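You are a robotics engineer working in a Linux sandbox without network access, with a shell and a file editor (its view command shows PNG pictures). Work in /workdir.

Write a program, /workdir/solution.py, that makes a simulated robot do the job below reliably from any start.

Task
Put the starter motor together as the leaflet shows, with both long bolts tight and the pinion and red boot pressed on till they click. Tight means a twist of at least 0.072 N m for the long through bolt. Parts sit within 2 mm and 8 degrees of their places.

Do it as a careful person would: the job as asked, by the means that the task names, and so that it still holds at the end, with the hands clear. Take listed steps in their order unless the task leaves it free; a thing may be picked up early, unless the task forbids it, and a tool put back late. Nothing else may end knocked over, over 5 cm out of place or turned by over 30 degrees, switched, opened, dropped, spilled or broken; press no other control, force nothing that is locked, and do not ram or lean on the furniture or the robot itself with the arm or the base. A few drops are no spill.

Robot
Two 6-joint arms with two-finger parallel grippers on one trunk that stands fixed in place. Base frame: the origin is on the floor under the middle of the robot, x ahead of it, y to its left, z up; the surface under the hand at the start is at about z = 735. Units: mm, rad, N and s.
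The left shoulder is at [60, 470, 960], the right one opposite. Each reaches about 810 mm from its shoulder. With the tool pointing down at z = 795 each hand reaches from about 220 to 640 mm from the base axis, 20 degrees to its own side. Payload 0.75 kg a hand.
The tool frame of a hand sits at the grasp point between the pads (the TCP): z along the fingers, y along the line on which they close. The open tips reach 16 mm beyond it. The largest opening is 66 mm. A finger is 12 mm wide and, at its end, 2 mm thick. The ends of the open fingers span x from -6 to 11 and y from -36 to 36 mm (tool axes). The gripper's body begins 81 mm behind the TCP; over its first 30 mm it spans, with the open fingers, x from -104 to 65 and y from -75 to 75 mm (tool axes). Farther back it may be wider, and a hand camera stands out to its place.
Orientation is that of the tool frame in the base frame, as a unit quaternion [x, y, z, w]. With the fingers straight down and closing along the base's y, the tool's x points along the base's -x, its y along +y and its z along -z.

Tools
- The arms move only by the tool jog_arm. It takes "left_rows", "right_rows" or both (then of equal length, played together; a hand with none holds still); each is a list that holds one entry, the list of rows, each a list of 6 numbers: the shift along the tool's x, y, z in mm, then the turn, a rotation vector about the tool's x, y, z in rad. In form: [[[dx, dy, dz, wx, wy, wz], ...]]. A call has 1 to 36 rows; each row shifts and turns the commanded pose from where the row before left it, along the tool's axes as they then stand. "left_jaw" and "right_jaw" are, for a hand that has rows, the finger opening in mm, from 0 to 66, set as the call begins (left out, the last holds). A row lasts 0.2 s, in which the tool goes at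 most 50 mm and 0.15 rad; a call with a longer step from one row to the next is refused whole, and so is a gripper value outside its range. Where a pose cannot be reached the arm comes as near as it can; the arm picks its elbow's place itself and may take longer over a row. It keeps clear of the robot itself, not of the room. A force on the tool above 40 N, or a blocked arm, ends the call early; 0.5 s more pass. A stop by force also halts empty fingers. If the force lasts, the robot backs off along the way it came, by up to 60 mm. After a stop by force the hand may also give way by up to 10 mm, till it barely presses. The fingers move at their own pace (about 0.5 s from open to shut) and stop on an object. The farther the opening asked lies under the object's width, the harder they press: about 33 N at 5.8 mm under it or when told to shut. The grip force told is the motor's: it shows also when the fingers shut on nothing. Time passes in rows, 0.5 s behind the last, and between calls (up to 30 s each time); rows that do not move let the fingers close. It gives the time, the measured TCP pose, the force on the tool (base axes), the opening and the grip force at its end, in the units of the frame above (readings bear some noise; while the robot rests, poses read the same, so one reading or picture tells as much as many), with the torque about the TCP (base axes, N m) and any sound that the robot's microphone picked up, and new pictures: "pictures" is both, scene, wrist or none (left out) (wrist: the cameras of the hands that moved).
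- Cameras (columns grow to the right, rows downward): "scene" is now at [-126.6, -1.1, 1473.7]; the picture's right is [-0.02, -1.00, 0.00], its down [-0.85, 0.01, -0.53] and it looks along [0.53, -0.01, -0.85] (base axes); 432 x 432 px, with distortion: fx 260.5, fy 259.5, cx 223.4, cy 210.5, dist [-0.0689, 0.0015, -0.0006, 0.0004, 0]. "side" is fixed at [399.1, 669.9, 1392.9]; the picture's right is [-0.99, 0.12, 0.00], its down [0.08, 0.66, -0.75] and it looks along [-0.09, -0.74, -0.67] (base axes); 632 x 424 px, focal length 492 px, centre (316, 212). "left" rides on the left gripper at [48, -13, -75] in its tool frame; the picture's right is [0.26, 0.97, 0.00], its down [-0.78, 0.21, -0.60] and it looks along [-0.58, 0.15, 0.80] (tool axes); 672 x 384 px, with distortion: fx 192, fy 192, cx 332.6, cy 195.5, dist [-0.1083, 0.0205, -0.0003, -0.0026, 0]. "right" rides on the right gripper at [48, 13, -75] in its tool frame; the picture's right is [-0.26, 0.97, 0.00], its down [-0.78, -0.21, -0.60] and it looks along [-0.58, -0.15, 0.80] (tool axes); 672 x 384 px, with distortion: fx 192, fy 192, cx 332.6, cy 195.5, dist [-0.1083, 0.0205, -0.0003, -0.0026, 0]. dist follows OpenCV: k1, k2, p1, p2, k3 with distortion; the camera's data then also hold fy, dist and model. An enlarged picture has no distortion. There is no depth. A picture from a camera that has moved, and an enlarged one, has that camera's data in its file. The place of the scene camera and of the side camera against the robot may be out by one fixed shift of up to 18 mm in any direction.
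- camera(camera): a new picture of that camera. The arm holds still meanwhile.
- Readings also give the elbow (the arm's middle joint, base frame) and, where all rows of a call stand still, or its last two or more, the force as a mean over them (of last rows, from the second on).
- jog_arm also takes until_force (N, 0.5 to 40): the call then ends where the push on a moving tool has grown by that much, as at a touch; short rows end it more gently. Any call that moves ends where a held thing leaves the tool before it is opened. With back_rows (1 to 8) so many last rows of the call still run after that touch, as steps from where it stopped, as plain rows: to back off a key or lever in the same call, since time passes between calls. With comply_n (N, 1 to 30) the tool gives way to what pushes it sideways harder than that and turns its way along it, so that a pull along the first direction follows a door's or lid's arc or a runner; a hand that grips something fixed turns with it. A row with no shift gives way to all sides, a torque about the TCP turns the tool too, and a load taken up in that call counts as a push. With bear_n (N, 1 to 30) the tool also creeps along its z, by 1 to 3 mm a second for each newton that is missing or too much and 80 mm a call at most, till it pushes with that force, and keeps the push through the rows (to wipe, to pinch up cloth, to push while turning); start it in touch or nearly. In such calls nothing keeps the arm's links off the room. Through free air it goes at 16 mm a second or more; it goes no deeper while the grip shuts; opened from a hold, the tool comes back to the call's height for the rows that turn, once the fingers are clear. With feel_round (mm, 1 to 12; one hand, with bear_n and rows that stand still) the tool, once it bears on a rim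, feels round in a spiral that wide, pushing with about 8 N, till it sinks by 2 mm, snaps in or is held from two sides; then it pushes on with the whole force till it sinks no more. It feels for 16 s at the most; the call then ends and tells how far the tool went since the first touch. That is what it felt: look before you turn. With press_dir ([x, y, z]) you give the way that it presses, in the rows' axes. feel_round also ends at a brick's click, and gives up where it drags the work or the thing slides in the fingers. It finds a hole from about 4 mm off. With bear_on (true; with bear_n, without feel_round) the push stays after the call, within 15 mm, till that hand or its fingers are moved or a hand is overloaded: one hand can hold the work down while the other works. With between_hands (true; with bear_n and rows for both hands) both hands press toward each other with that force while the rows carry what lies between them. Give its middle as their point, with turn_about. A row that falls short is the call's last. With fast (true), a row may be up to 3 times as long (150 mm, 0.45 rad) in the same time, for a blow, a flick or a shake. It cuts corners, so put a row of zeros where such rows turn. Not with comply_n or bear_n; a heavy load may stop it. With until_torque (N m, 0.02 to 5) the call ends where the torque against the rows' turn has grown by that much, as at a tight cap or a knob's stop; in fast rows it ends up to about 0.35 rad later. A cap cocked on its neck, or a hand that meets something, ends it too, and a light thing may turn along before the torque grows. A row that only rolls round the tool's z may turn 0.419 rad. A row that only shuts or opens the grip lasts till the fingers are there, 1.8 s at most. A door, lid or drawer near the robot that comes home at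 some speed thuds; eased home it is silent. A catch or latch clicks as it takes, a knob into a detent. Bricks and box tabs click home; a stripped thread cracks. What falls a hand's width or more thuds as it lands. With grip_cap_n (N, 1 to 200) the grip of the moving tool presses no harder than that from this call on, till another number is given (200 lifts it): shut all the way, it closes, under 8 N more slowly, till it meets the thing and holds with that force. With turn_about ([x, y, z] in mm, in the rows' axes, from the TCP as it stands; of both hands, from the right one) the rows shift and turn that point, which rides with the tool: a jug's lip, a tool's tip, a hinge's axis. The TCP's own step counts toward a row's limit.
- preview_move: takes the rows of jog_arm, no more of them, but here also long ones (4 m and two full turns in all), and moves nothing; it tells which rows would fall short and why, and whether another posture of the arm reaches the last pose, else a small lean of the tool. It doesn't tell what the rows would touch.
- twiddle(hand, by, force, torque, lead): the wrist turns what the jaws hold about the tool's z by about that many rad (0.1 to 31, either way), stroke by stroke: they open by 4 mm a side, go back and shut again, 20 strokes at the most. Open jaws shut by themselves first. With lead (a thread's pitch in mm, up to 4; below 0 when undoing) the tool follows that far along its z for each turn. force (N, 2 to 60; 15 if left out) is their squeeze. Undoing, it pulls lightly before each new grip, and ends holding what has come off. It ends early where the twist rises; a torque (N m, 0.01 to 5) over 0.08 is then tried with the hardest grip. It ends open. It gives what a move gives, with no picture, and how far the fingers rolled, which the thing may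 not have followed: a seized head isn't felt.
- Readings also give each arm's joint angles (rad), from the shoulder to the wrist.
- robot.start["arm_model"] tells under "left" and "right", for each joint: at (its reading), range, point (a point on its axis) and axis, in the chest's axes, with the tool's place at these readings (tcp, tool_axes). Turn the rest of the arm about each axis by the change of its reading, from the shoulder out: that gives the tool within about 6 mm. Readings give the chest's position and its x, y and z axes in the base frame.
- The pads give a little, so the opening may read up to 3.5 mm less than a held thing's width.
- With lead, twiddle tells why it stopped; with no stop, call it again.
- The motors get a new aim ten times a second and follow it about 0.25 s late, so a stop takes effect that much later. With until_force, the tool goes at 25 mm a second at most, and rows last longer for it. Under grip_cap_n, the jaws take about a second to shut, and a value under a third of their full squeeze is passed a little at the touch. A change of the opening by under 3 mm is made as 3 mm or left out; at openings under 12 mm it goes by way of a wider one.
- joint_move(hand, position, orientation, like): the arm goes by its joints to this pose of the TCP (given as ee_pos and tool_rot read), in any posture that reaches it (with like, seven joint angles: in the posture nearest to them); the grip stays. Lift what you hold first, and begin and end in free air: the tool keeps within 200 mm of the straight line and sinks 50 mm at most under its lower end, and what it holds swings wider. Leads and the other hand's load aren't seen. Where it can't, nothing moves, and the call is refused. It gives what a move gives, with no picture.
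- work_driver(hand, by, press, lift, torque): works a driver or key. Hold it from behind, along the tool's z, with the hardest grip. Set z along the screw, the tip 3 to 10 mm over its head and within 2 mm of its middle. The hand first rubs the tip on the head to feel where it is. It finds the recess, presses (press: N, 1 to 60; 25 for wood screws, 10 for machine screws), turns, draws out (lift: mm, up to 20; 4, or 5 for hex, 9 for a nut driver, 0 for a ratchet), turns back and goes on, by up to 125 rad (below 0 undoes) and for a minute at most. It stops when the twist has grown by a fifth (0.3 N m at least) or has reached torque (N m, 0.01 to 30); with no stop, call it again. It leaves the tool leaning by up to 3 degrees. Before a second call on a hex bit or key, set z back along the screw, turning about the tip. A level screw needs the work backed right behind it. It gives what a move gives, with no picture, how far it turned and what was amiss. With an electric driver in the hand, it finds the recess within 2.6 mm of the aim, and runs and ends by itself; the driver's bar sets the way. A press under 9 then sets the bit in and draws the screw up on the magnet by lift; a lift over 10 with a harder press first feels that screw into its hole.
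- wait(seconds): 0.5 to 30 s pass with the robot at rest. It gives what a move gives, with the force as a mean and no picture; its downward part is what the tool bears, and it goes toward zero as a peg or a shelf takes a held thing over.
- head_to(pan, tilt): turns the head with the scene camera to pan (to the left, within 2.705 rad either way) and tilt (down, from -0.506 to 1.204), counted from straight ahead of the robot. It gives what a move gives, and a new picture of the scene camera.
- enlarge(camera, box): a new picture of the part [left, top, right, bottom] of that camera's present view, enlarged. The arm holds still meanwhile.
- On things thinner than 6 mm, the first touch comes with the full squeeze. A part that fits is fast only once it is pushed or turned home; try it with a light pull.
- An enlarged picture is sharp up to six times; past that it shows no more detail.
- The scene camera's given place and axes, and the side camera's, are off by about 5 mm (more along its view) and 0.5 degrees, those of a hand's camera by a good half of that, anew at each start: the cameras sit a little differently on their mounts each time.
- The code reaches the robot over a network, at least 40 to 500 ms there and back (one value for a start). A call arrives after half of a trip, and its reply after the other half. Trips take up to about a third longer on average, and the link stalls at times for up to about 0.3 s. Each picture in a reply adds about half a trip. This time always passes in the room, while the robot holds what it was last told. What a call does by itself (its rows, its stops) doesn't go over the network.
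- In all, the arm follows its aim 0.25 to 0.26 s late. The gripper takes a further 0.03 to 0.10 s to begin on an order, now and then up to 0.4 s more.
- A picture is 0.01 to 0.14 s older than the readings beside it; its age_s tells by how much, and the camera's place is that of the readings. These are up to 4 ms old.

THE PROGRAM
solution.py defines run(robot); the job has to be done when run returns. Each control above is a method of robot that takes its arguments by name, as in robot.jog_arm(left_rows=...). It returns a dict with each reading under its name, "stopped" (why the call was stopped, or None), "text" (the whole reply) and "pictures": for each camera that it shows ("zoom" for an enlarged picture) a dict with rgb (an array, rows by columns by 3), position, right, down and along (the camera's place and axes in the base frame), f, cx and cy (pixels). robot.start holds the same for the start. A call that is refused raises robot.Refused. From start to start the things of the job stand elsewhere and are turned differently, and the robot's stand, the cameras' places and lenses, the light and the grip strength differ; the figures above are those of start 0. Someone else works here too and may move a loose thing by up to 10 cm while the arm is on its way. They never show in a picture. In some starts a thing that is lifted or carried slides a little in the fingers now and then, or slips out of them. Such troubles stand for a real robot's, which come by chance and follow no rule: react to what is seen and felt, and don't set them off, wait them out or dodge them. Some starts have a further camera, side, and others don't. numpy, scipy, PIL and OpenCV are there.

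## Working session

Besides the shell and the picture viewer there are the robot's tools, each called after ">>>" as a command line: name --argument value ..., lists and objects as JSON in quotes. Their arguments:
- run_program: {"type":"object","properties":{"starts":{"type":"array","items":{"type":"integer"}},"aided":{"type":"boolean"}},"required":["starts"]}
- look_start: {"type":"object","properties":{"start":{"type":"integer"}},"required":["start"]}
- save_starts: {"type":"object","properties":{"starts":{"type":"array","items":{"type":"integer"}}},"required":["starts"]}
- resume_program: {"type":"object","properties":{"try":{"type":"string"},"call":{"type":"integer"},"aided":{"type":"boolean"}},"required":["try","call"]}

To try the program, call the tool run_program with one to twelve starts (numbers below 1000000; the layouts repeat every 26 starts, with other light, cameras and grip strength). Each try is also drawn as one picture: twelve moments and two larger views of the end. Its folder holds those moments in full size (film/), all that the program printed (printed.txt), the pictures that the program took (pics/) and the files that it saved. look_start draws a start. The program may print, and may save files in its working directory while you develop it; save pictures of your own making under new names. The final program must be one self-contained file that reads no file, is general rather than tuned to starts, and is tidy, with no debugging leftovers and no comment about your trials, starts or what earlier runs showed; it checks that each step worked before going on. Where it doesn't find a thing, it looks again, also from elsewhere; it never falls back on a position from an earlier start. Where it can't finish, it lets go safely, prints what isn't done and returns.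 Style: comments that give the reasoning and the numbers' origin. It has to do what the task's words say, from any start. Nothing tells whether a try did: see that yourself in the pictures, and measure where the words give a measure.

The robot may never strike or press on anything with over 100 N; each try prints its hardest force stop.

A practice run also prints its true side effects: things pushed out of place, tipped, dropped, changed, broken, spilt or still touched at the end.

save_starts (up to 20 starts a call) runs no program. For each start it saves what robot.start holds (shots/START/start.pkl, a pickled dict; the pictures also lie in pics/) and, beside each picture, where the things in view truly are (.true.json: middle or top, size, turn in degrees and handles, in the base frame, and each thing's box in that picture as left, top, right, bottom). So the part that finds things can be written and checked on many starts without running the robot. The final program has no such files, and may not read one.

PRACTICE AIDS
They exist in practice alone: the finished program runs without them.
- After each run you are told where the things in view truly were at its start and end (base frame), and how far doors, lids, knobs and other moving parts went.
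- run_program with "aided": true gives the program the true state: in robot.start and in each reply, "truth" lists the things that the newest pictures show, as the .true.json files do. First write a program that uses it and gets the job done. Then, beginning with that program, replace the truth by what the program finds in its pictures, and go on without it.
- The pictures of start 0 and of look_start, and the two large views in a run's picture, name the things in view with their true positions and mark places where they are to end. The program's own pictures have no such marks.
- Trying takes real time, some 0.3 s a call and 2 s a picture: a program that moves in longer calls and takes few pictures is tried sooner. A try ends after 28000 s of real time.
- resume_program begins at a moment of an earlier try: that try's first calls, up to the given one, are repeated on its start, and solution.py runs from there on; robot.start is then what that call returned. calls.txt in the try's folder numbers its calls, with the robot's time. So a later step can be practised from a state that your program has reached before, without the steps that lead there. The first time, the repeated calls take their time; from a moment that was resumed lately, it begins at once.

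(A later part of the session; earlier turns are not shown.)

```bash
cd /workdir && cat src/m_fit.py
```

```text
# ---------------------------------------------------------------------------
# Putting a part into the motor
# ---------------------------------------------------------------------------

# A soft arm that presses down also slides away from its shoulder. So a part comes down a little short
# of its hole and slides in. For each try: by how much short, and how far to the side (mm).
TRIES = [(1.1, 0), (1.1, 0), (0.3, 0), (1.9, 0), (1.1, 0.6), (1.1, -0.6), (0, 0), (1.1, 0), (2.5, 0), (0.7, 0)]
AWKWARD = 24  # a plan that costs more than this is weighed against a detour
ROUND_THE_RING = (((0, 0, 0.8), 57.2, None),)
# The fingertips press on the gear beside the hub, and astride the boot's dome, which that centres: their
# opening, their height over the seat, and how far from their middle the part's axis lies.
# Before they click, the pinion stands 0.7 mm proud and the boot 1.8 mm.
PRESS_POINTS = {PINION: (13, 10.9, 4), BOOT: (5, 19.8, 1.5)}
# A push fit takes up to 45 N, and the joints' friction takes up some 7 N more.
# The robot's own force limit ends the last of these pushes.
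PUSHES = [14, 21, 27] + [31] * 3 + [35] * 9 + [46, 35, 35, 56]


def askew(kind, seated):
    """Ways in which a part may sit badly: cocked on one edge, a brush tipped out of its
    box, or a bolt that hangs in the cover with its foot beside the hole."""
    pivot, lift = (Z * 62, 0) if kind is BOLT else (kind.middle, kind.radius)
    tilts = np.array({BOLT: [5], BRUSH: [10, 28, 46]}.get(kind, [8])) * DEG
    return [seated @ pose(pivot + Z * lift * math.sin(tilt), rot(rot(Z * a * DEG) @ X * tilt)) @ pose(-pivot)
            for tilt in tilts for a in range(0, 360, 45)]


class Fitter(Handler):
    def guide(self, step):
        return next(p for p in self.fitted if p.kind is step.guide)

    def course(self, step, height):
        """The pose of a step's part at this height over its seat."""
        guide, seat = nearest_alike(step.guide, self.guide(step).in_motor, np.eye(4)), np.array(step.seat, float)
        # The guide's mouth may lie off its ideal place; armature and cover give way as the part goes down.
        mouth = (*seat[:2], ARMATURE.height if step.guide is ARMATURE else 0)
        off = apply(guide, mouth) - mouth
        share = min(max(height, 0) / step.mouth, 1) if step.guide in (ARMATURE, COVER) else 1
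        turn = heading(guide) if step.guide is HOLDER else 0
        return self.bracket.T @ pose(seat + off * [share, share, 0] + Z * height) @ spin(turn)

    def on_motor(self, T):
        return T is not None and np.linalg.norm((T - self.bracket.T)[:2, 3]) < 52

    def aim(self, T):
        """The tool pose that puts the held part at T, or at what counts as T, with the least turn."""
        return self.hold.tool_for(nearest_alike(self.hold.part.kind, T, self.hold.uncanted))

    def height(self, step):
        return apply(inv(self.bracket.T), self.hold.uncanted[:3, 3])[2] - step.seat[2]

    def wish(self, kind):
        """What a grasp has to allow at the seat of the next part of this kind: the arguments of `Planner.move`."""
        step = [s for s in STEPS if s.kind is kind][sum(p.kind is kind for p in self.fitted)]
        seat = up(step.release) @ self.bracket.T @ pose(step.seat)
        return look_alikes(kind, seat), step.clear + 9, step.most_lean, step.cant

    def shift(self, part, detour):
        note("detour", part.kind, cost=detour.cost, arm=detour.arm.side, lean=detour.grasp.lean)
        self.pick(part, detour)
        self.put_down(detour.target)

    def move_aside(self, part, near):
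        """Lay a part down near a place, ready for its own turn. Returns whether there was a way."""
        self.locate(part)
        detour = Planner(self.room, self.arms, part).detour(near, *self.wish(part.kind))
        if not detour or np.linalg.norm((detour.target - part.T)[:2, 3]) < 30:
            return False
        self.shift(part, detour)
        return True

    def draw_nearer(self, part):
        """Nip a part whichever way a hand can, and set it down a little nearer. Returns whether there was a way."""
        nip = not self.on_motor(part.T) and Planner(self.room, self.arms, part).nip()
        if not nip:
            return False
        arm, opening, T, end = nip
        note("nearer", part.kind, arm=arm.side, way=gap(T, end))
        self.use(arm)
        self.room.travel(arm, pose(standoff(T, part)) @ T, margin=12, jaw=opening)
        arm.go(T)
        arm.settle(T, Z * TIP, across=1, along=1, tries=5)
        arm.set_jaw(0, rows=6, grip_cap_n=SQUEEZE.get(part.kind, 200))
        # The robot ends the call if the part slips out; it is looked for afterwards in any case.
        with contextlib.suppress(Stopped):
            for P in (up(14) @ T, up(14) @ end, end):
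                arm.go(P)
        arm.set_jaw(opening, grip_cap_n=200)
        part.T = pose(apply(end @ inv(T), part.centre) - part.centre) @ part.T
        self.room.lift_clear(arm)
        return True

    def fetch(self, part):
        """Take the part in a grasp that will do for its seat. If need be, it is first laid down
        another way, a taller neighbour is moved out of the hand's way, or it is drawn nearer."""
        for _ in range(5):
            if not self.on_motor(part.T):
                self.locate(part)
            planner, wish = Planner(self.room, self.arms, part), self.wish(part.kind)
            plan = planner.move(part.T, *wish)
            detour = (not plan or plan.cost > AWKWARD) and planner.detour((part.centre + self.bracket.centre) / 2, *wish)
            if plan and not (detour and detour.cost + EXTRA_MOVE < plan.cost):
                note("plan", part.kind, cost=plan.cost, arm=plan.arm.side, lean=plan.grasp.lean)
                return self.pick(part, plan)
            if detour:
                self.shift(part, detour)
                continue
            ways = [(p, (p.centre - part.centre) * [1, 1, 0]) for p in self.room.parts
                    if p.in_motor is None and p.T is not None and p is not part]
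            ways.sort(key=lambda way: np.linalg.norm(way[1]) - way[0].kind.height)
            if not any(self.move_aside(p, p.centre + 150 * unit(way)) for p, way in ways[:2]
                       if np.linalg.norm(way) < 40 + p.kind.height + p.kind.radius) and not self.draw_nearer(part):
                break
        raise Trouble(f"there is no way to take hold of the {part.kind.name}")

    def look_again(self, step, height):
        """See both the held part and the place at this height that it has to pass."""
        self.check_hold()
        self.sight_motor(self.hold.arm, self.course(step, height)[:3, 3], self.guide(step))

    def insert(self, step):
        hold, arm = self.hold, self.hold.arm
        self.use(arm)
        for each in self.arms:
            each.clicked = False
        hold.cant, above = hold.grasp.cant(step.cant), self.course(step, step.clear + 15)
        self.room.travel(arm, arm.within_reach(hold.tool_for(nearest_alike(step.kind, above, hold.target))), CARRY_MARGIN)
        self.look_again(step, step.mouth)
        T = self.aim(self.course(step, step.release))
        if not np.isfinite(arm.strain(T)) or leeway(self.room, T, arm.width, self.room.cloud()) < -2:
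            raise Trouble(f"the {step.kind.name} sits badly in the fingers")
        arm.go(self.aim(self.course(step, step.clear + 4)))
        if step.cant:
            return self.hover(step)
        outward, level = unit((hold.T[:3, 3] - arm.shoulder) * [1, 1, 0]), step.mouth
        for short, aside in TRIES:
            shift = pose(aside * np.cross(Z, outward) - short * outward)
            arm.go(self.aim(shift @ self.course(step, level + 4.5)))
            self.look_again(step, level)
            arm.settle(self.aim(shift @ self.course(step, level + 3)), hold.in_tool[:3, 3], across=0.5, along=1.3, tries=5)
            note("settled", step.kind, off=gap(shift @ self.course(step, level + 3), hold.T)[:3])
            level = self.lower(step, shift @ self.course(step, level))
            if 1.5 < level < step.inside and step.kind is not BOOT:
                # Caught on a rim, it may have swung in the fingers instead of going down.
                self.check_hold()
                level = self.height(step)
                if angle_between(hold.T[:3, 2], Z) > 8 * DEG:
                    raise Trouble(f"the {step.kind.name} has tipped in the fingers")
            if level < step.inside:
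                return
            if step.mouth + 0.6 < level < step.mouth + 4 and np.linalg.norm(hold.felt) < 2:
                hold.lies_lower(level - step.mouth - 0.2)
                level = self.height(step)
        raise Trouble(f"the {step.kind.name} does not go in")

    def lower(self, step, first):
        """Go down by way of the pose `first`, in short moves that keep the push under 8 N,
        until the part goes no farther. Returns the height reached."""
        arm = self.hold.arm
        way = arm.line(self.aim(first))
        while True:
            height = self.height(step)
            # A bolt that is well through the cover's ear has nothing to meet till its foot gets to the bracket's.
            stride = 13 if step.kind is BOLT and 22 < height < step.mouth - 12 else 6.5
            arm.follow(way + arm.line(self.aim(self.course(step, max(height - stride, -3))), *way[-1:]), free=False)
            way = []
            note("lower", step.kind, h=self.height(step), off=gap(self.course(step, self.height(step)), self.hold.T)[:2], F=arm.force)
            if self.height(step) > height - (stride / 2 if stride > 10 else 0.8) or self.height(step) < 1:
                return self.height(step)
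            if step.kind is BOLT and self.height(step) < 15 <= height:
                self.look_again(step, 0)
                arm.settle(self.aim(self.course(step, 6)), self.hold.in_tool[:3, 3], across=0.8, along=2.5, tries=4)

    def hover(self, step):
        """A finger inside the ring cannot pass the spigot: the ring is let go just above it."""
        hold, arm = self.hold, self.hold.arm
        for height in (step.mouth + 30, step.mouth + 7):
            arm.go(self.aim(self.course(step, height)))
            self.look_again(step, step.mouth)
        spigot = apply(self.bracket.T, BRACKET.cloud)
        for height in np.arange(step.mouth + 0.5, step.mouth + 7, 0.5):
            T = self.aim(self.course(step, height))
            if self.room.clearance(T, fingers(arm.width), spigot) > 1.5:
                break
        arm.settle(T, apply(hold.in_tool, hold.grasp.point), across=0.4, along=0.7, tries=10)
        note("settled", step.kind, off=gap(self.course(step, height), hold.uncanted)[:3], h=height)

    def centre_ring(self, step, ring):
        """A ring that hangs on the spigot lies off centre, and by 3 mm off its outer side dips below the
        flange. One finger scoops that side up and in; then both close round the ring to just its width."""
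        seat, cloud = self.course(step, 0), self.room.cloud([ring])
        off = (ring.centre - seat[:3, 3]) * [1, 1, 0]
        way, beyond = unit(off), np.clip(np.linalg.norm(off) - 2, 0, 4)
        across = np.cross(Z, way)

        def scoop(T):
            """T, shifted toward the ring and tipped about its far fingertip."""
            far_tip = T[:3, 3] + TIP * T[:3, 2] - 33 * way
            return pose(far_tip + beyond * way, rot(across * beyond / 66)) @ pose(-far_tip) @ T

        choices = [(arm.strain(seat @ g.T) + 25 * ((seat @ g.T)[:3, 1] @ across) ** 2 + g.lean / 5, arm, g)
                   for g in grasps(RING, ROUND_THE_RING) if g.lean <= 36 for arm in self.arms]
        for cost, arm, grasp in sorted(choices, key=lambda choice: choice[0]):
            T = seat @ grasp.T
            if np.isfinite(cost) and all(leeway(self.room, up(1) @ P, 66, cloud) >= 0 for P in (T, scoop(T))):
                break
        else:
            raise Trouble("there is no way to get at the seal ring")
        self.use(arm)
        self.room.travel(arm, up(100) @ T, jaw=66)
        for height in (20, 9):
            self.sight_motor(arm, ring.centre)
            T = self.course(step, 0) @ grasp.T
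            arm.go(up(height) @ scoop(T))
        if beyond > 0.5:
            arm.settle(scoop(T), Z * TIP, across=0.7, along=0.6, tries=8)
            arm.go(pose(Z * 0.5 - 2.5 * way) @ T, pace=2, free=False)
        arm.settle(T, Z * TIP, across=0.6, along=0.5, tries=8)
        note("centre", RING, off=gap(T, arm.tool), lean=grasp.lean, cost=cost, ring=off)
        for opening in (grasp.width, 66):
            # The robot ends the call when the ring drops away from the fingers.
            with contextlib.suppress(Stopped):
                arm.set_jaw(opening)
        self.room.lift_clear(arm)

    def plan_push(self, step, part):
        """The arm that presses a part most easily, and its tool pose from the part's top."""
        opening, level, bearing = PRESS_POINTS[step.kind]
        cloud, top = self.room.cloud([part]), pose(self.course(step, level)[:3, 3])
        # The hand leans a little, so that it is known which end of the tips' edges bears; on the dome also sideways.
        leans = [(yaw, way * tilt, roll) for yaw in range(0, 360, 15) for way in (-1, 1) for tilt in (3, 8, 12, 17, 22, 28, 36)
                 for roll in ((0, -9, 9, -17, 17) if step.kind is BOOT else (0,))]
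        poses = np.array([pose(axes=hand_axes(yaw * DEG, tilt * DEG, roll * DEG))
                          @ pose((-TIP_MIDDLE - bearing * np.sign(tilt), 0, -TIP)) for yaw, tilt, roll in leans])
        leaning = [(tilt / 8) ** 2 + (roll / 7) ** 2 for _, tilt, roll in leans]
        costs = np.array([arm.strain(top @ poses) + leaning + part.distrust(arm, poses) for arm in self.arms])
        if step.kind is BOOT:
            costs += 3 * np.minimum(self.room.camera_side(top @ poses), 0) ** 2
        best = np.inf, None, None
        for a, k in zip(*np.unravel_index(np.argsort(costs, axis=None), costs.shape)):
            if costs[a, k] >= best[0]:
                break
            # The robot keeps its command clear of itself, and a hard push's command lies some 45 mm lower.
            cost = costs[a, k] + max(0, 5 - off_platform(up(-45) @ top @ poses[k])) / 2
            spare = leeway(self.room, up(-2) @ top @ poses[k], opening, cloud) if cost < best[0] else -1
            if spare >= 0 and cost + max(0, 3 - spare) < best[0]:
                best = cost + max(0, 3 - spare), self.arms[a], poses[k]
        if best[1] is None:
            raise Trouble(f"there is no way to get at the {step.kind.name}")
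        note("plan", step.kind, cost=best[0], arm=best[1].side, lean=math.acos(-best[2][2, 2]) / DEG, roll=math.asin(best[2][2, 1]) / DEG)
        return best[1:]

    def touch_top(self, step, arm, T):
        """Set the fingertips on the part. As they come to bear they slide a little; if it is too much, that is allowed for."""
        (opening, level, _), slid = PRESS_POINTS[step.kind], np.zeros(3)
        self.use(arm)
        self.room.travel(arm, pose(self.course(step, level + 14)[:3, 3]) @ T, margin=12, jaw=opening)
        for height in (6, 2.5):
            self.sight_motor(arm, self.course(step, level)[:3, 3], self.guide(step))
            top = self.course(step, level)[:3, 3]
            arm.go(pose(top + Z * height) @ T)
        for _ in range(3):
            arm.settle(pose(top + 2.5 * Z - slid) @ T, Z * TIP, across=0.6, along=1, tries=8)
            for _ in range(4):
                height = arm.tool[2, 3]
                arm.go(up(height - 3 - T[2, 3] - top[2]) @ pose(top - slid) @ T, free=False)
                note("touch", step.kind, off=gap(pose(top) @ T, arm.tool), F=arm.force)
                if arm.tool[2, 3] > height - 1.5:
                    break
            off = apply(arm.tool, Z * TIP) - apply(pose(top) @ T, Z * TIP)
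            if math.hypot(*off[:2]) < 1.8:
                break
            slid += 0.7 * off * [1, 1, 0]
        if not -3.5 < off[2] < 4.5:
            raise Trouble(f"the top of the {step.kind.name} is not felt where it should be")

    @property
    def clicked(self):
        """Whether a click has been heard since the last part was brought to the motor."""
        return any(arm.clicked for arm in self.arms)

    def press(self, step, part):
        """Press harder and harder until it clicks. The push also drags the fingertips sideways, and a part that
        they tip by half a millimetre jams. So they are steered back, and later from side to side through the middle."""
        arm, T = self.plan_push(step, part)
        # If this push fails in any way, the next one will come from another side.
        part.mishaps.append((arm, T[:3, :3]))
        self.touch_top(step, arm, T)
        q, start, aside = arm.q, apply(arm.tool, Z * TIP), np.zeros(3)
        for count, push in enumerate(PUSHES):
            with contextlib.suppress(Stopped):
                arm.exert(aside - push * Z, q, 5)
            moved = apply(arm.tool, Z * TIP) - start
            note("press", step.kind, push=push, F=arm.force, moved=moved, aside=aside)
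            # Fingers that stay on the part move by under 4 mm.
            if self.clicked or np.linalg.norm(moved) > 4.5:
                break
            wanted = rot(Z * count * 135 * DEG) @ X * 0.8 * (6 < count < 14)
            aside = aside + 4 * (wanted - moved * [1, 1, 0])
            aside *= 12 / max(np.linalg.norm(aside), 12)
        arm.bear(0)
        self.room.lift_clear(arm)
        if not self.clicked:
            raise Trouble(f"the {step.kind.name} does not click")

    def inspect(self, step, part):
        """Whether a part has gone home; a second look, from elsewhere, has the last word.
        If it has not, it keeps the pose in which it is seen, or None."""
        kind, left = step.kind, part.T
        for yaw in (0, 60):
            part.T = nearest_alike(kind, self.course(step, 0), left)
            top = apply(part.T, Z * kind.height)
            near = [arm for arm in self.arms if not yaw and kind is not BOLT and np.linalg.norm(arm.tool[:3, 3] - top) < 70]
            arm = near[0] if near else self.look_at(top, 45, yaw, apply(part.T, Z * 4) if kind is BOLT else None)
            self.sight_motor(arm, part.centre)
            part.T = seated = nearest_alike(kind, self.course(step, 0), left)
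            view, others = arm.look(self.frame(part, seated, 9)), self.surroundings(part)
            # If its guide holds it sideways, its place in the picture tells its height.
            home = fit_edges(kind.solids, seated, [view], [0.4, 0.4, 2, 0.015, 0.015, 0.05], others, 8)
            guesses = [left] + askew(kind, seated) + [up(h) @ seated for h in (0, step.inside, step.mouth)]
            free = match(kind.solids, guesses, view, 4 + 0.3 * kind.radius, [3, 3, 2, 0.06, 0.06, 0.06], others, 4, 5.5)
            off, free_off = gap(seated, home.T), gap(seated, free.T)
            note("inspect", kind, view, home, off=off, free=free_off, free_share=free.share)
            elsewhere = np.abs(free_off[:3]).max() > 2 or np.linalg.norm(free_off[3:]) > 5 * DEG
            astray = off[2] > (3.5 if kind in PRESS_POINTS else 1.8) or math.hypot(*off[:2]) > 2.3
            if home.share > surely_seen(kind) - 0.03 and not astray and not (elsewhere and free.share > home.share + 0.08):
                found = inv(self.bracket.T) @ home.T
                part.T, part.in_motor = home.T, pose([*found[:2, 3], step.seat[2]]) @ spin(heading(found))
                return True
        # Once round the armature, the ring can be nowhere else.
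        part.T = free.T if free.share > SEEN - 0.08 * (kind is RING) else None
        return False
```

```bash
cd /workdir && cat src/n_job.py src/z_run.py
```

```text
# ---------------------------------------------------------------------------
# Turning the bolts with the fingers
# ---------------------------------------------------------------------------

EAR_TOP = 75.0  # the height of the cover's ears, on which the bolts' heads come down
BOLT_SEAT = EAR_TOP - 69.8  # the height of a bolt's foot then
HEAD_ROOM = 16  # the opening with which the fingers pass round a head, clear of the cover's boss
OVER_HEAD = 7  # the rise that takes the fingertips off a head
LEAD = 0.8 / (2 * math.pi)  # of an M5 thread, mm per rad
WOUND_BACK = -2.8  # rad; the wrist rolls by 3.05 either way


class Stroke(NamedTuple):
    off_axis: float  # how far from the wrist's axis the head is held
    height: float  # of the fingertips over the ear
    angle: float
    pace: float  # rad a row
    push: float  # N; without it the motor turns along with the bolt


# The fingertips end 1.5 mm behind the wrist's axis. A head that is held near that axis can be spun a
# long way; one that may slip is held farther in, and turned by less than the cross in it repeats.
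SPIN = Stroke(1.2, 1.3, -2 * WOUND_BACK, 0.3, 14)
NUDGE = Stroke(2.5, 0.6, 1.05, 0.05, 20)
WRING = Stroke(3, 0.6, 0.72, 0.01, 26)
# The wrist's torque reading is too coarse for a bolt this small, so the twist is told from the turn:
# fingers that squeeze with 33 N slip at about 0.09 N m, and a seated bolt gains 0.076 N m a rad.
# While they slip slowly, it creeps on by some 5 degrees a stroke.
TIGHT, SLIP_PER_N, TWIST_PER_RAD = 0.072, 0.09 / 33, 0.076


def cross_angle(view, T):
    """How the cross in the head of a bolt at T is turned, within a quarter turn. The eight edges
    on which its slots meet the cone tell the turn; the two circles of the head's top pin its middle."""
    inner, outer = np.array([0.68, 0.68, 71.9]), np.array([2.79, 0.68, 74])
    slots = [rot(Z * k * 90 * DEG) * [1, mirror, 1] for k in range(4) for mirror in (-1, 1)]
    spokes = np.array([rot(Z * k * math.pi / 16) @ X for k in range(32)])
    points = np.vstack([np.linspace(inner, outer, 21)[1::2] @ R.T for R in slots] + [r * spokes + 74 * Z for r in (2.86, 3.63)])
    tangents = np.vstack([[unit(R @ (outer - inner))] * 10 for R in slots] + [np.cross(Z, spokes)] * 2)
    return max(np.arange(0, 90, 1.5) * DEG,
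               key=lambda angle: best_shift(view, *edge_pixels(view, T @ spin(angle), points, tangents), 16, 1, 1.0)[1])


class Seat:
    """A hand's place over a bolt: the tool's axes, and where the hand has come to know the ear."""

    def __init__(self, bolt, arm, axes, ear):
        self.bolt, self.arm, self.axes, self.ear, self.squeeze = bolt, arm, axes, ear, 0


class Bolter(Fitter):
    def ear(self, bolt):
        return self.bracket.T @ pose((*bolt.in_motor[:2, 3], EAR_TOP))

    def sight_ear(self, bolt, views, level=None):
        """Where a bolt's ear is, from the motor's top alone. One view tells
        its height poorly, so that is then given as `level`."""
        top, ear = [p for p in self.fitted if p.kind in (COVER, BOLT)], self.ear(bolt)
        solids = [Placed(solid, inv(ear) @ p.T) for p in top for solid in p.kind.solids]
        ear[2, 3] = level or ear[2, 3]
        fit = fit_edges(solids, ear, views, [2, 2, 0.1 if level else 2, 0.01, 0.01, 0.02], self.room.bodies(top, ear[:3, 3]), 8)
        self.place_motor(fit.T @ inv(self.ear(bolt)) @ self.bracket.T)
        note("ear", BOLT, views[-1], z=bolt.in_motor[2, 3], top=fit.share, change=gap(ear, fit.T))
        return fit.T[:3, 3]

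    def track(self, seat):
        """Each grip drags the motor by a millimetre or two."""
        view = self.sight_motor(seat.arm, self.ear(seat.bolt)[:3, 3])
        seat.ear[:2] = self.sight_ear(seat.bolt, [view], seat.ear[2])[:2]

    def reach_over(self, bolt):
        """Bring the arm that stands upright most easily over a bolt, and wind its wrist back;
        on the way it sees the ear from three sides."""
        place = self.ear(bolt)[:3, 3]
        spots = [(arm, tilt, hand_axes(math.atan2(*(place - arm.shoulder)[1::-1]), tilt * DEG))
                 for arm in self.arms for tilt in range(0, 10, 2)]
        arm, _, axes = min(spots, key=lambda s: min(s[0].strain(pose(place, s[2]) @ up(-TIP)), 1e3) + 10 * s[1])
        self.use(arm)
        self.room.travel(arm, arm.within_reach(up(36) @ pose(place, axes) @ up(-TIP)), jaw=HEAD_ROOM)
        self.sight_motor(arm, place)
        arm.go(arm.within_reach(up(15) @ pose(self.ear(bolt)[:3, 3], axes) @ up(-TIP)))
        views = []
        for angle in (1.4, -0.7, WOUND_BACK):
            arm.roll(angle - arm.rolled)
            views.append(arm.look(ball(self.ear(bolt)[:3, 3], 36)))
        seat = Seat(bolt, arm, axes, self.sight_ear(bolt, views))
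        self.track(seat)
        return seat

    def take_head(self, seat, stroke):
        # While the head stands high, the fingertips keep away from the cover, whose rim they could catch.
        arm, height = seat.arm, max(stroke.height, seat.bolt.in_motor[2, 3] - BOLT_SEAT - 0.6)
        for _ in range(6):
            T = pose(seat.ear, seat.axes)
            T = T @ spin(heading(inv(T) @ arm.tool)) @ pose((-stroke.off_axis, 0, -TIP - height))
            if np.linalg.norm((T - arm.tool)[:2, 3]) > 3:
                # Level with the head, they would push it along.
                way = arm.line(up(T[2, 3] + OVER_HEAD - arm.tool[2, 3]) @ arm.tool)
                arm.follow(way + arm.line(up(OVER_HEAD) @ T, way[-1]))
            arm.settle(T, Z * TIP, across=0.6, along=0.45, tries=12)
            arm.set_jaw(0, rows=1, grip_cap_n=200)
            note("nip", BOLT, miss=apply(inv(T), apply(arm.tool, Z * TIP)) - Z * TIP, width=arm.width, h=seat.ear[2])
            # The head reads 7.3 to 8.2 mm: a wider grip is on the ear, a narrower one on the head's bevel.
            seat.ear[2] += 0.5 * (arm.width > 9.5) - 0.3 * (arm.width < 7.2)
            if 7 < arm.width <= 9.5:
                seat.squeeze = arm.squeeze
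                return
            arm.set_jaw(HEAD_ROOM, rows=1)
            arm.go(up(2) @ T)
            self.track(seat)
        raise Trouble("the fingers miss the bolt's head")

    def turn(self, seat, stroke):
        """One stroke with a fresh grip. Returns how far the fingers turned before they left the head."""
        arm, bolt = seat.arm, seat.bolt
        self.take_head(seat, stroke)
        arm.bear(stroke.push, 2)
        start = arm.rolled
        with contextlib.suppress(Stopped):
            arm.roll(stroke.angle, stroke.pace)
        rolled = arm.rolled - start
        bolt.in_motor[2, 3] = max(bolt.in_motor[2, 3] - rolled * LEAD, BOLT_SEAT)
        note("stroke", BOLT, twist=stroke.pace, ended=arm.reply["stopped"], turned=rolled, F=arm.force, width=arm.width, y=bolt.in_motor[1, 3])
        arm.bear(0, 2)
        arm.set_jaw(HEAD_ROOM, rows=1)
        # Short strokes go on from where the last one ended, so that they drag the motor round, not away.
        if arm.rolled + max(stroke.angle, NUDGE.angle) > -WOUND_BACK:
            arm.go(up(OVER_HEAD) @ arm.tool)
            arm.roll(WOUND_BACK - arm.rolled)
        self.track(seat)
        return rolled

    def run_down(self, seat):
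        """Spin a bolt down to a tenth of a millimetre above its seat, going by the thread's lead."""
        for _ in range(14):
            left = (seat.bolt.in_motor[2, 3] - BOLT_SEAT - 0.1) / LEAD
            if left < NUDGE.angle:
                return
            self.turn(seat, SPIN._replace(angle=left / math.ceil(left / SPIN.angle)))
        raise Trouble("a bolt cannot be spun")

    def draw_on(self, bolt):
        seat = self.reach_over(bolt)
        self.run_down(seat)
        self.room.lift_clear(seat.arm)

    def head_angle(self, seat):
        """How a bolt is turned in the motor, within a quarter turn."""
        T = pose(seat.bolt.T[:3, 3]) @ spin(heading(self.bracket.T))
        view = seat.arm.look(ball(apply(T, Z * BOLT.height), 8))
        head = match(BOLT.solids, [T], view, 1.5, [1, 1, 0.3, 0.002, 0.002, 0.002], self.surroundings(seat.bolt), start=4)
        angle = cross_angle(view, head.T)
        note("head", BOLT, view, head, angle=angle / DEG, change=gap(T, head.T))
        return angle

    def make_tight(self, bolt):
        """Turn a bolt till the fingers slip on it, and wring it on from there to well over the mark.
        A poor grip slips early, so the bolt has to resist four grips in a row, and all but stand in the last."""
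        seat = self.reach_over(bolt)
        self.run_down(seat)
        angle = self.head_angle(seat)
        for _ in range(30):
            stroke = WRING if bolt.crept else NUDGE
            rolled, before, angle = self.turn(seat, stroke), angle, self.head_angle(seat)
            turned = wrap(before - angle - NUDGE.angle / 2, 90 * DEG) + NUDGE.angle / 2
            if rolled > stroke.angle / 2:
                bolt.crept = [] if turned > 0.7 * rolled else bolt.crept + [turned]
            twist = 0.9 * SLIP_PER_N * seat.squeeze + TWIST_PER_RAD * sum(bolt.crept[1:])
            note("turned", BOLT, by=turned / DEG, twist=twist)
            # Weak fingers gain little by more strokes, and have to make do with a smaller margin.
            margin = 1.4 if len(bolt.crept) < 10 else 1.15
            if len(bolt.crept) >= 4 and turned < 12 * DEG and twist >= margin * TIGHT:
                return self.room.lift_clear(seat.arm)
        raise Trouble("a bolt does not get tight")


# ---------------------------------------------------------------------------
# The whole job
# ---------------------------------------------------------------------------

PATIENCE = 900  # s after which no further attempt at one step is begun
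EASY_STRETCH = 570  # mm from shoulder to wrist; beyond it an upright hand comes to rest 2 mm off in height


class Job(Bolter):
    @property
    def clock(self):
        return max(arm.reply["clock"] for arm in self.arms)

    def stretch(self, T):
        """How far an arm has to stretch to turn the farther bolt of a motor at T."""
        wrists = apply(T, [(0, y, EAR_TOP + HAND_LENGTH - TIP) for y in (-EAR, EAR)])
        return max(min(np.linalg.norm(wrist - arm.shoulder) for arm in self.arms) for wrist in wrists)

    def set_bracket(self):
        """A bracket that stands too far off for that is set up to 40 mm nearer."""
        bracket = self.bracket
        if bracket.in_motor is not None and self.stretch(bracket.T) < EASY_STRETCH:
            return
        bracket.in_motor = None
        self.locate(bracket)
        if self.home is None:
            self.home, cloud = upright(bracket.T), self.room.cloud([bracket])[:, :2]
            spots = [pose(rot(Z * a * DEG) @ X * d) @ self.home for a in range(120, 241, 15) for d in (10, 20, 30, 40)]
            # Hands work within some 85 mm of the motor's axis.
            spot = min(spots, key=lambda T: self.stretch(T) + max(85 - np.linalg.norm(cloud - T[:2, 3], axis=1).min(), 0))
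            plan = Planner(self.room, self.arms, bracket).move(bracket.T, [spot])
            if plan:
                note("plan", BRACKET, cost=plan.cost, arm=plan.arm.side, lean=plan.grasp.lean)
                self.pick(bracket, plan)
                self.put_down(spot)
                self.locate(bracket)
        bracket.T, bracket.in_motor = upright(bracket.T), np.eye(4)

    def fit_part(self, step, part):
        nudges = 0
        for _ in range(4):
            if not self.hold and self.on_motor(part.T):
                if self.inspect(step, part):
                    return
                # A ring that two nudges do not seat is taken up again, like any other part.
                if part.kind is RING and part.T is not None and nudges < 2:
                    self.centre_ring(step, part)
                    nudges += 1
                    continue
            try:
                if not self.hold:
                    self.fetch(part)
            except Missing:
                # It may be in the motor after all: the next attempt looks there first.
                part.T = self.course(step, 0) if part.T is None else part.T
                raise
            self.insert(step)
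            self.let_go()
        raise Trouble(f"the {step.kind.name} does not sit in its place")

    def recover(self, trouble, put_back):
        """After a mishap: take the hands up out of the parts, and see what is still held."""
        hold = self.hold
        if hold:
            hold.arm.set_jaw(0)
            if not hold.grasp.holds(hold.arm.width):
                hold.part.T = hold.T if hold.part is not self.bracket and self.on_motor(hold.T) else None
                hold.arm.hold = None
        for arm in self.arms:
            if arm.tool[2, 3] < BOARD_Z + 150:
                if not arm.hold:
                    arm.set_jaw(min(arm.width + 8, 66), grip_cap_n=200)
                self.room.lift_clear(arm)
        if isinstance(trouble, Lost):
            self.find_motor()
        # Only a grasp that was chosen for a seat in the motor is of further use.
        if self.hold and (put_back or hold.part is self.bracket or not self.on_motor(hold.target)):
            hold.part.mishaps.append((hold.arm, (hold.target @ hold.grasp.T)[:3, :3]))
            T = hold.source
            if hold.part is not self.bracket and self.on_motor(T):
                T = pose(Planner(self.room, self.arms, hold.part).free_spots(T[:3, 3])[0]) @ spin(heading(T))
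            try:
                self.put_down(T)
            except Trouble:
                self.let_go()

    def persist(self, action, *arguments):
        """Do it, and after a mishap do it again; at every second one, what is held is put back and taken anew."""
        last, began = None, self.clock
        for attempt in range(7):
            if self.clock > began + PATIENCE:
                break
            try:
                if last:
                    self.recover(last, attempt % 2 == 0)
                return action(*arguments)
            except Trouble as trouble:
                print(f"Setback: {trouble}.")
                note("trouble", None, why=str(trouble))
                last = trouble
        raise last

    def tighten(self):
        """The first bolt is only run down at first, so that the cover is drawn on evenly.
        Since one bolt may ease the other, the second is tried again at the end."""
        first, second = (p for p in self.fitted if p.kind is BOLT)
        # The bolts have lined the cover up.
        for part in (self.guide(STEPS[9]), first, second):
            x, y, z = part.in_motor[:3, 3]
            part.in_motor = pose((0, round(y / EAR) * EAR, z))
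        self.persist(self.draw_on, first)
        for bolt in (second, first, second):
            self.persist(self.make_tight, bolt)

    def click_on(self, step, part):
        """Put a part on and press it home. A push that fails may knock it askew or off, so each attempt looks anew."""
        part.in_motor = None
        self.fit_part(step, part)
        if not self.clicked:
            self.press(step, part)

    def carry_out(self, step):
        loose = [p for p in self.room.parts if p.kind is step.kind and p.in_motor is None]
        part = min(loose, key=lambda p: np.inf if p.T is None else -p.centre[1])
        self.persist(self.click_on if step.kind in PRESS_POINTS else self.fit_part, step, part)

    def tasks(self):
        """The job in the leaflet's order: (what is done, how)."""
        yield "finding the parts", self.get_ready
        yield "setting the end bracket", functools.partial(self.persist, self.set_bracket)
        for step in STEPS:
            if step.kind is PINION:
                yield "tightening the bolts", self.tighten
            yield f"fitting the {step.kind.name}", functools.partial(self.carry_out, step)

    def stand_back(self):
        """Put down what is still held, and take both hands away."""
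        for action in (lambda: self.recover(None, True), lambda: self.use(None)):
            try:
                action()
            except Trouble as trouble:
                print(f"The hands may not be clear: {trouble}.")


def run(robot):
    job = Job(robot)
    tasks = list(job.tasks())
    for index, (_, action) in enumerate(tasks):
        try:
            action()
        except (Trouble, robot.Refused) as trouble:
            print(f"Stopped, since {trouble}. Not done: {', '.join(what for what, _ in tasks[index:])}.")
            break
    else:
        print("The starter motor is put together.")
    job.stand_back()
```

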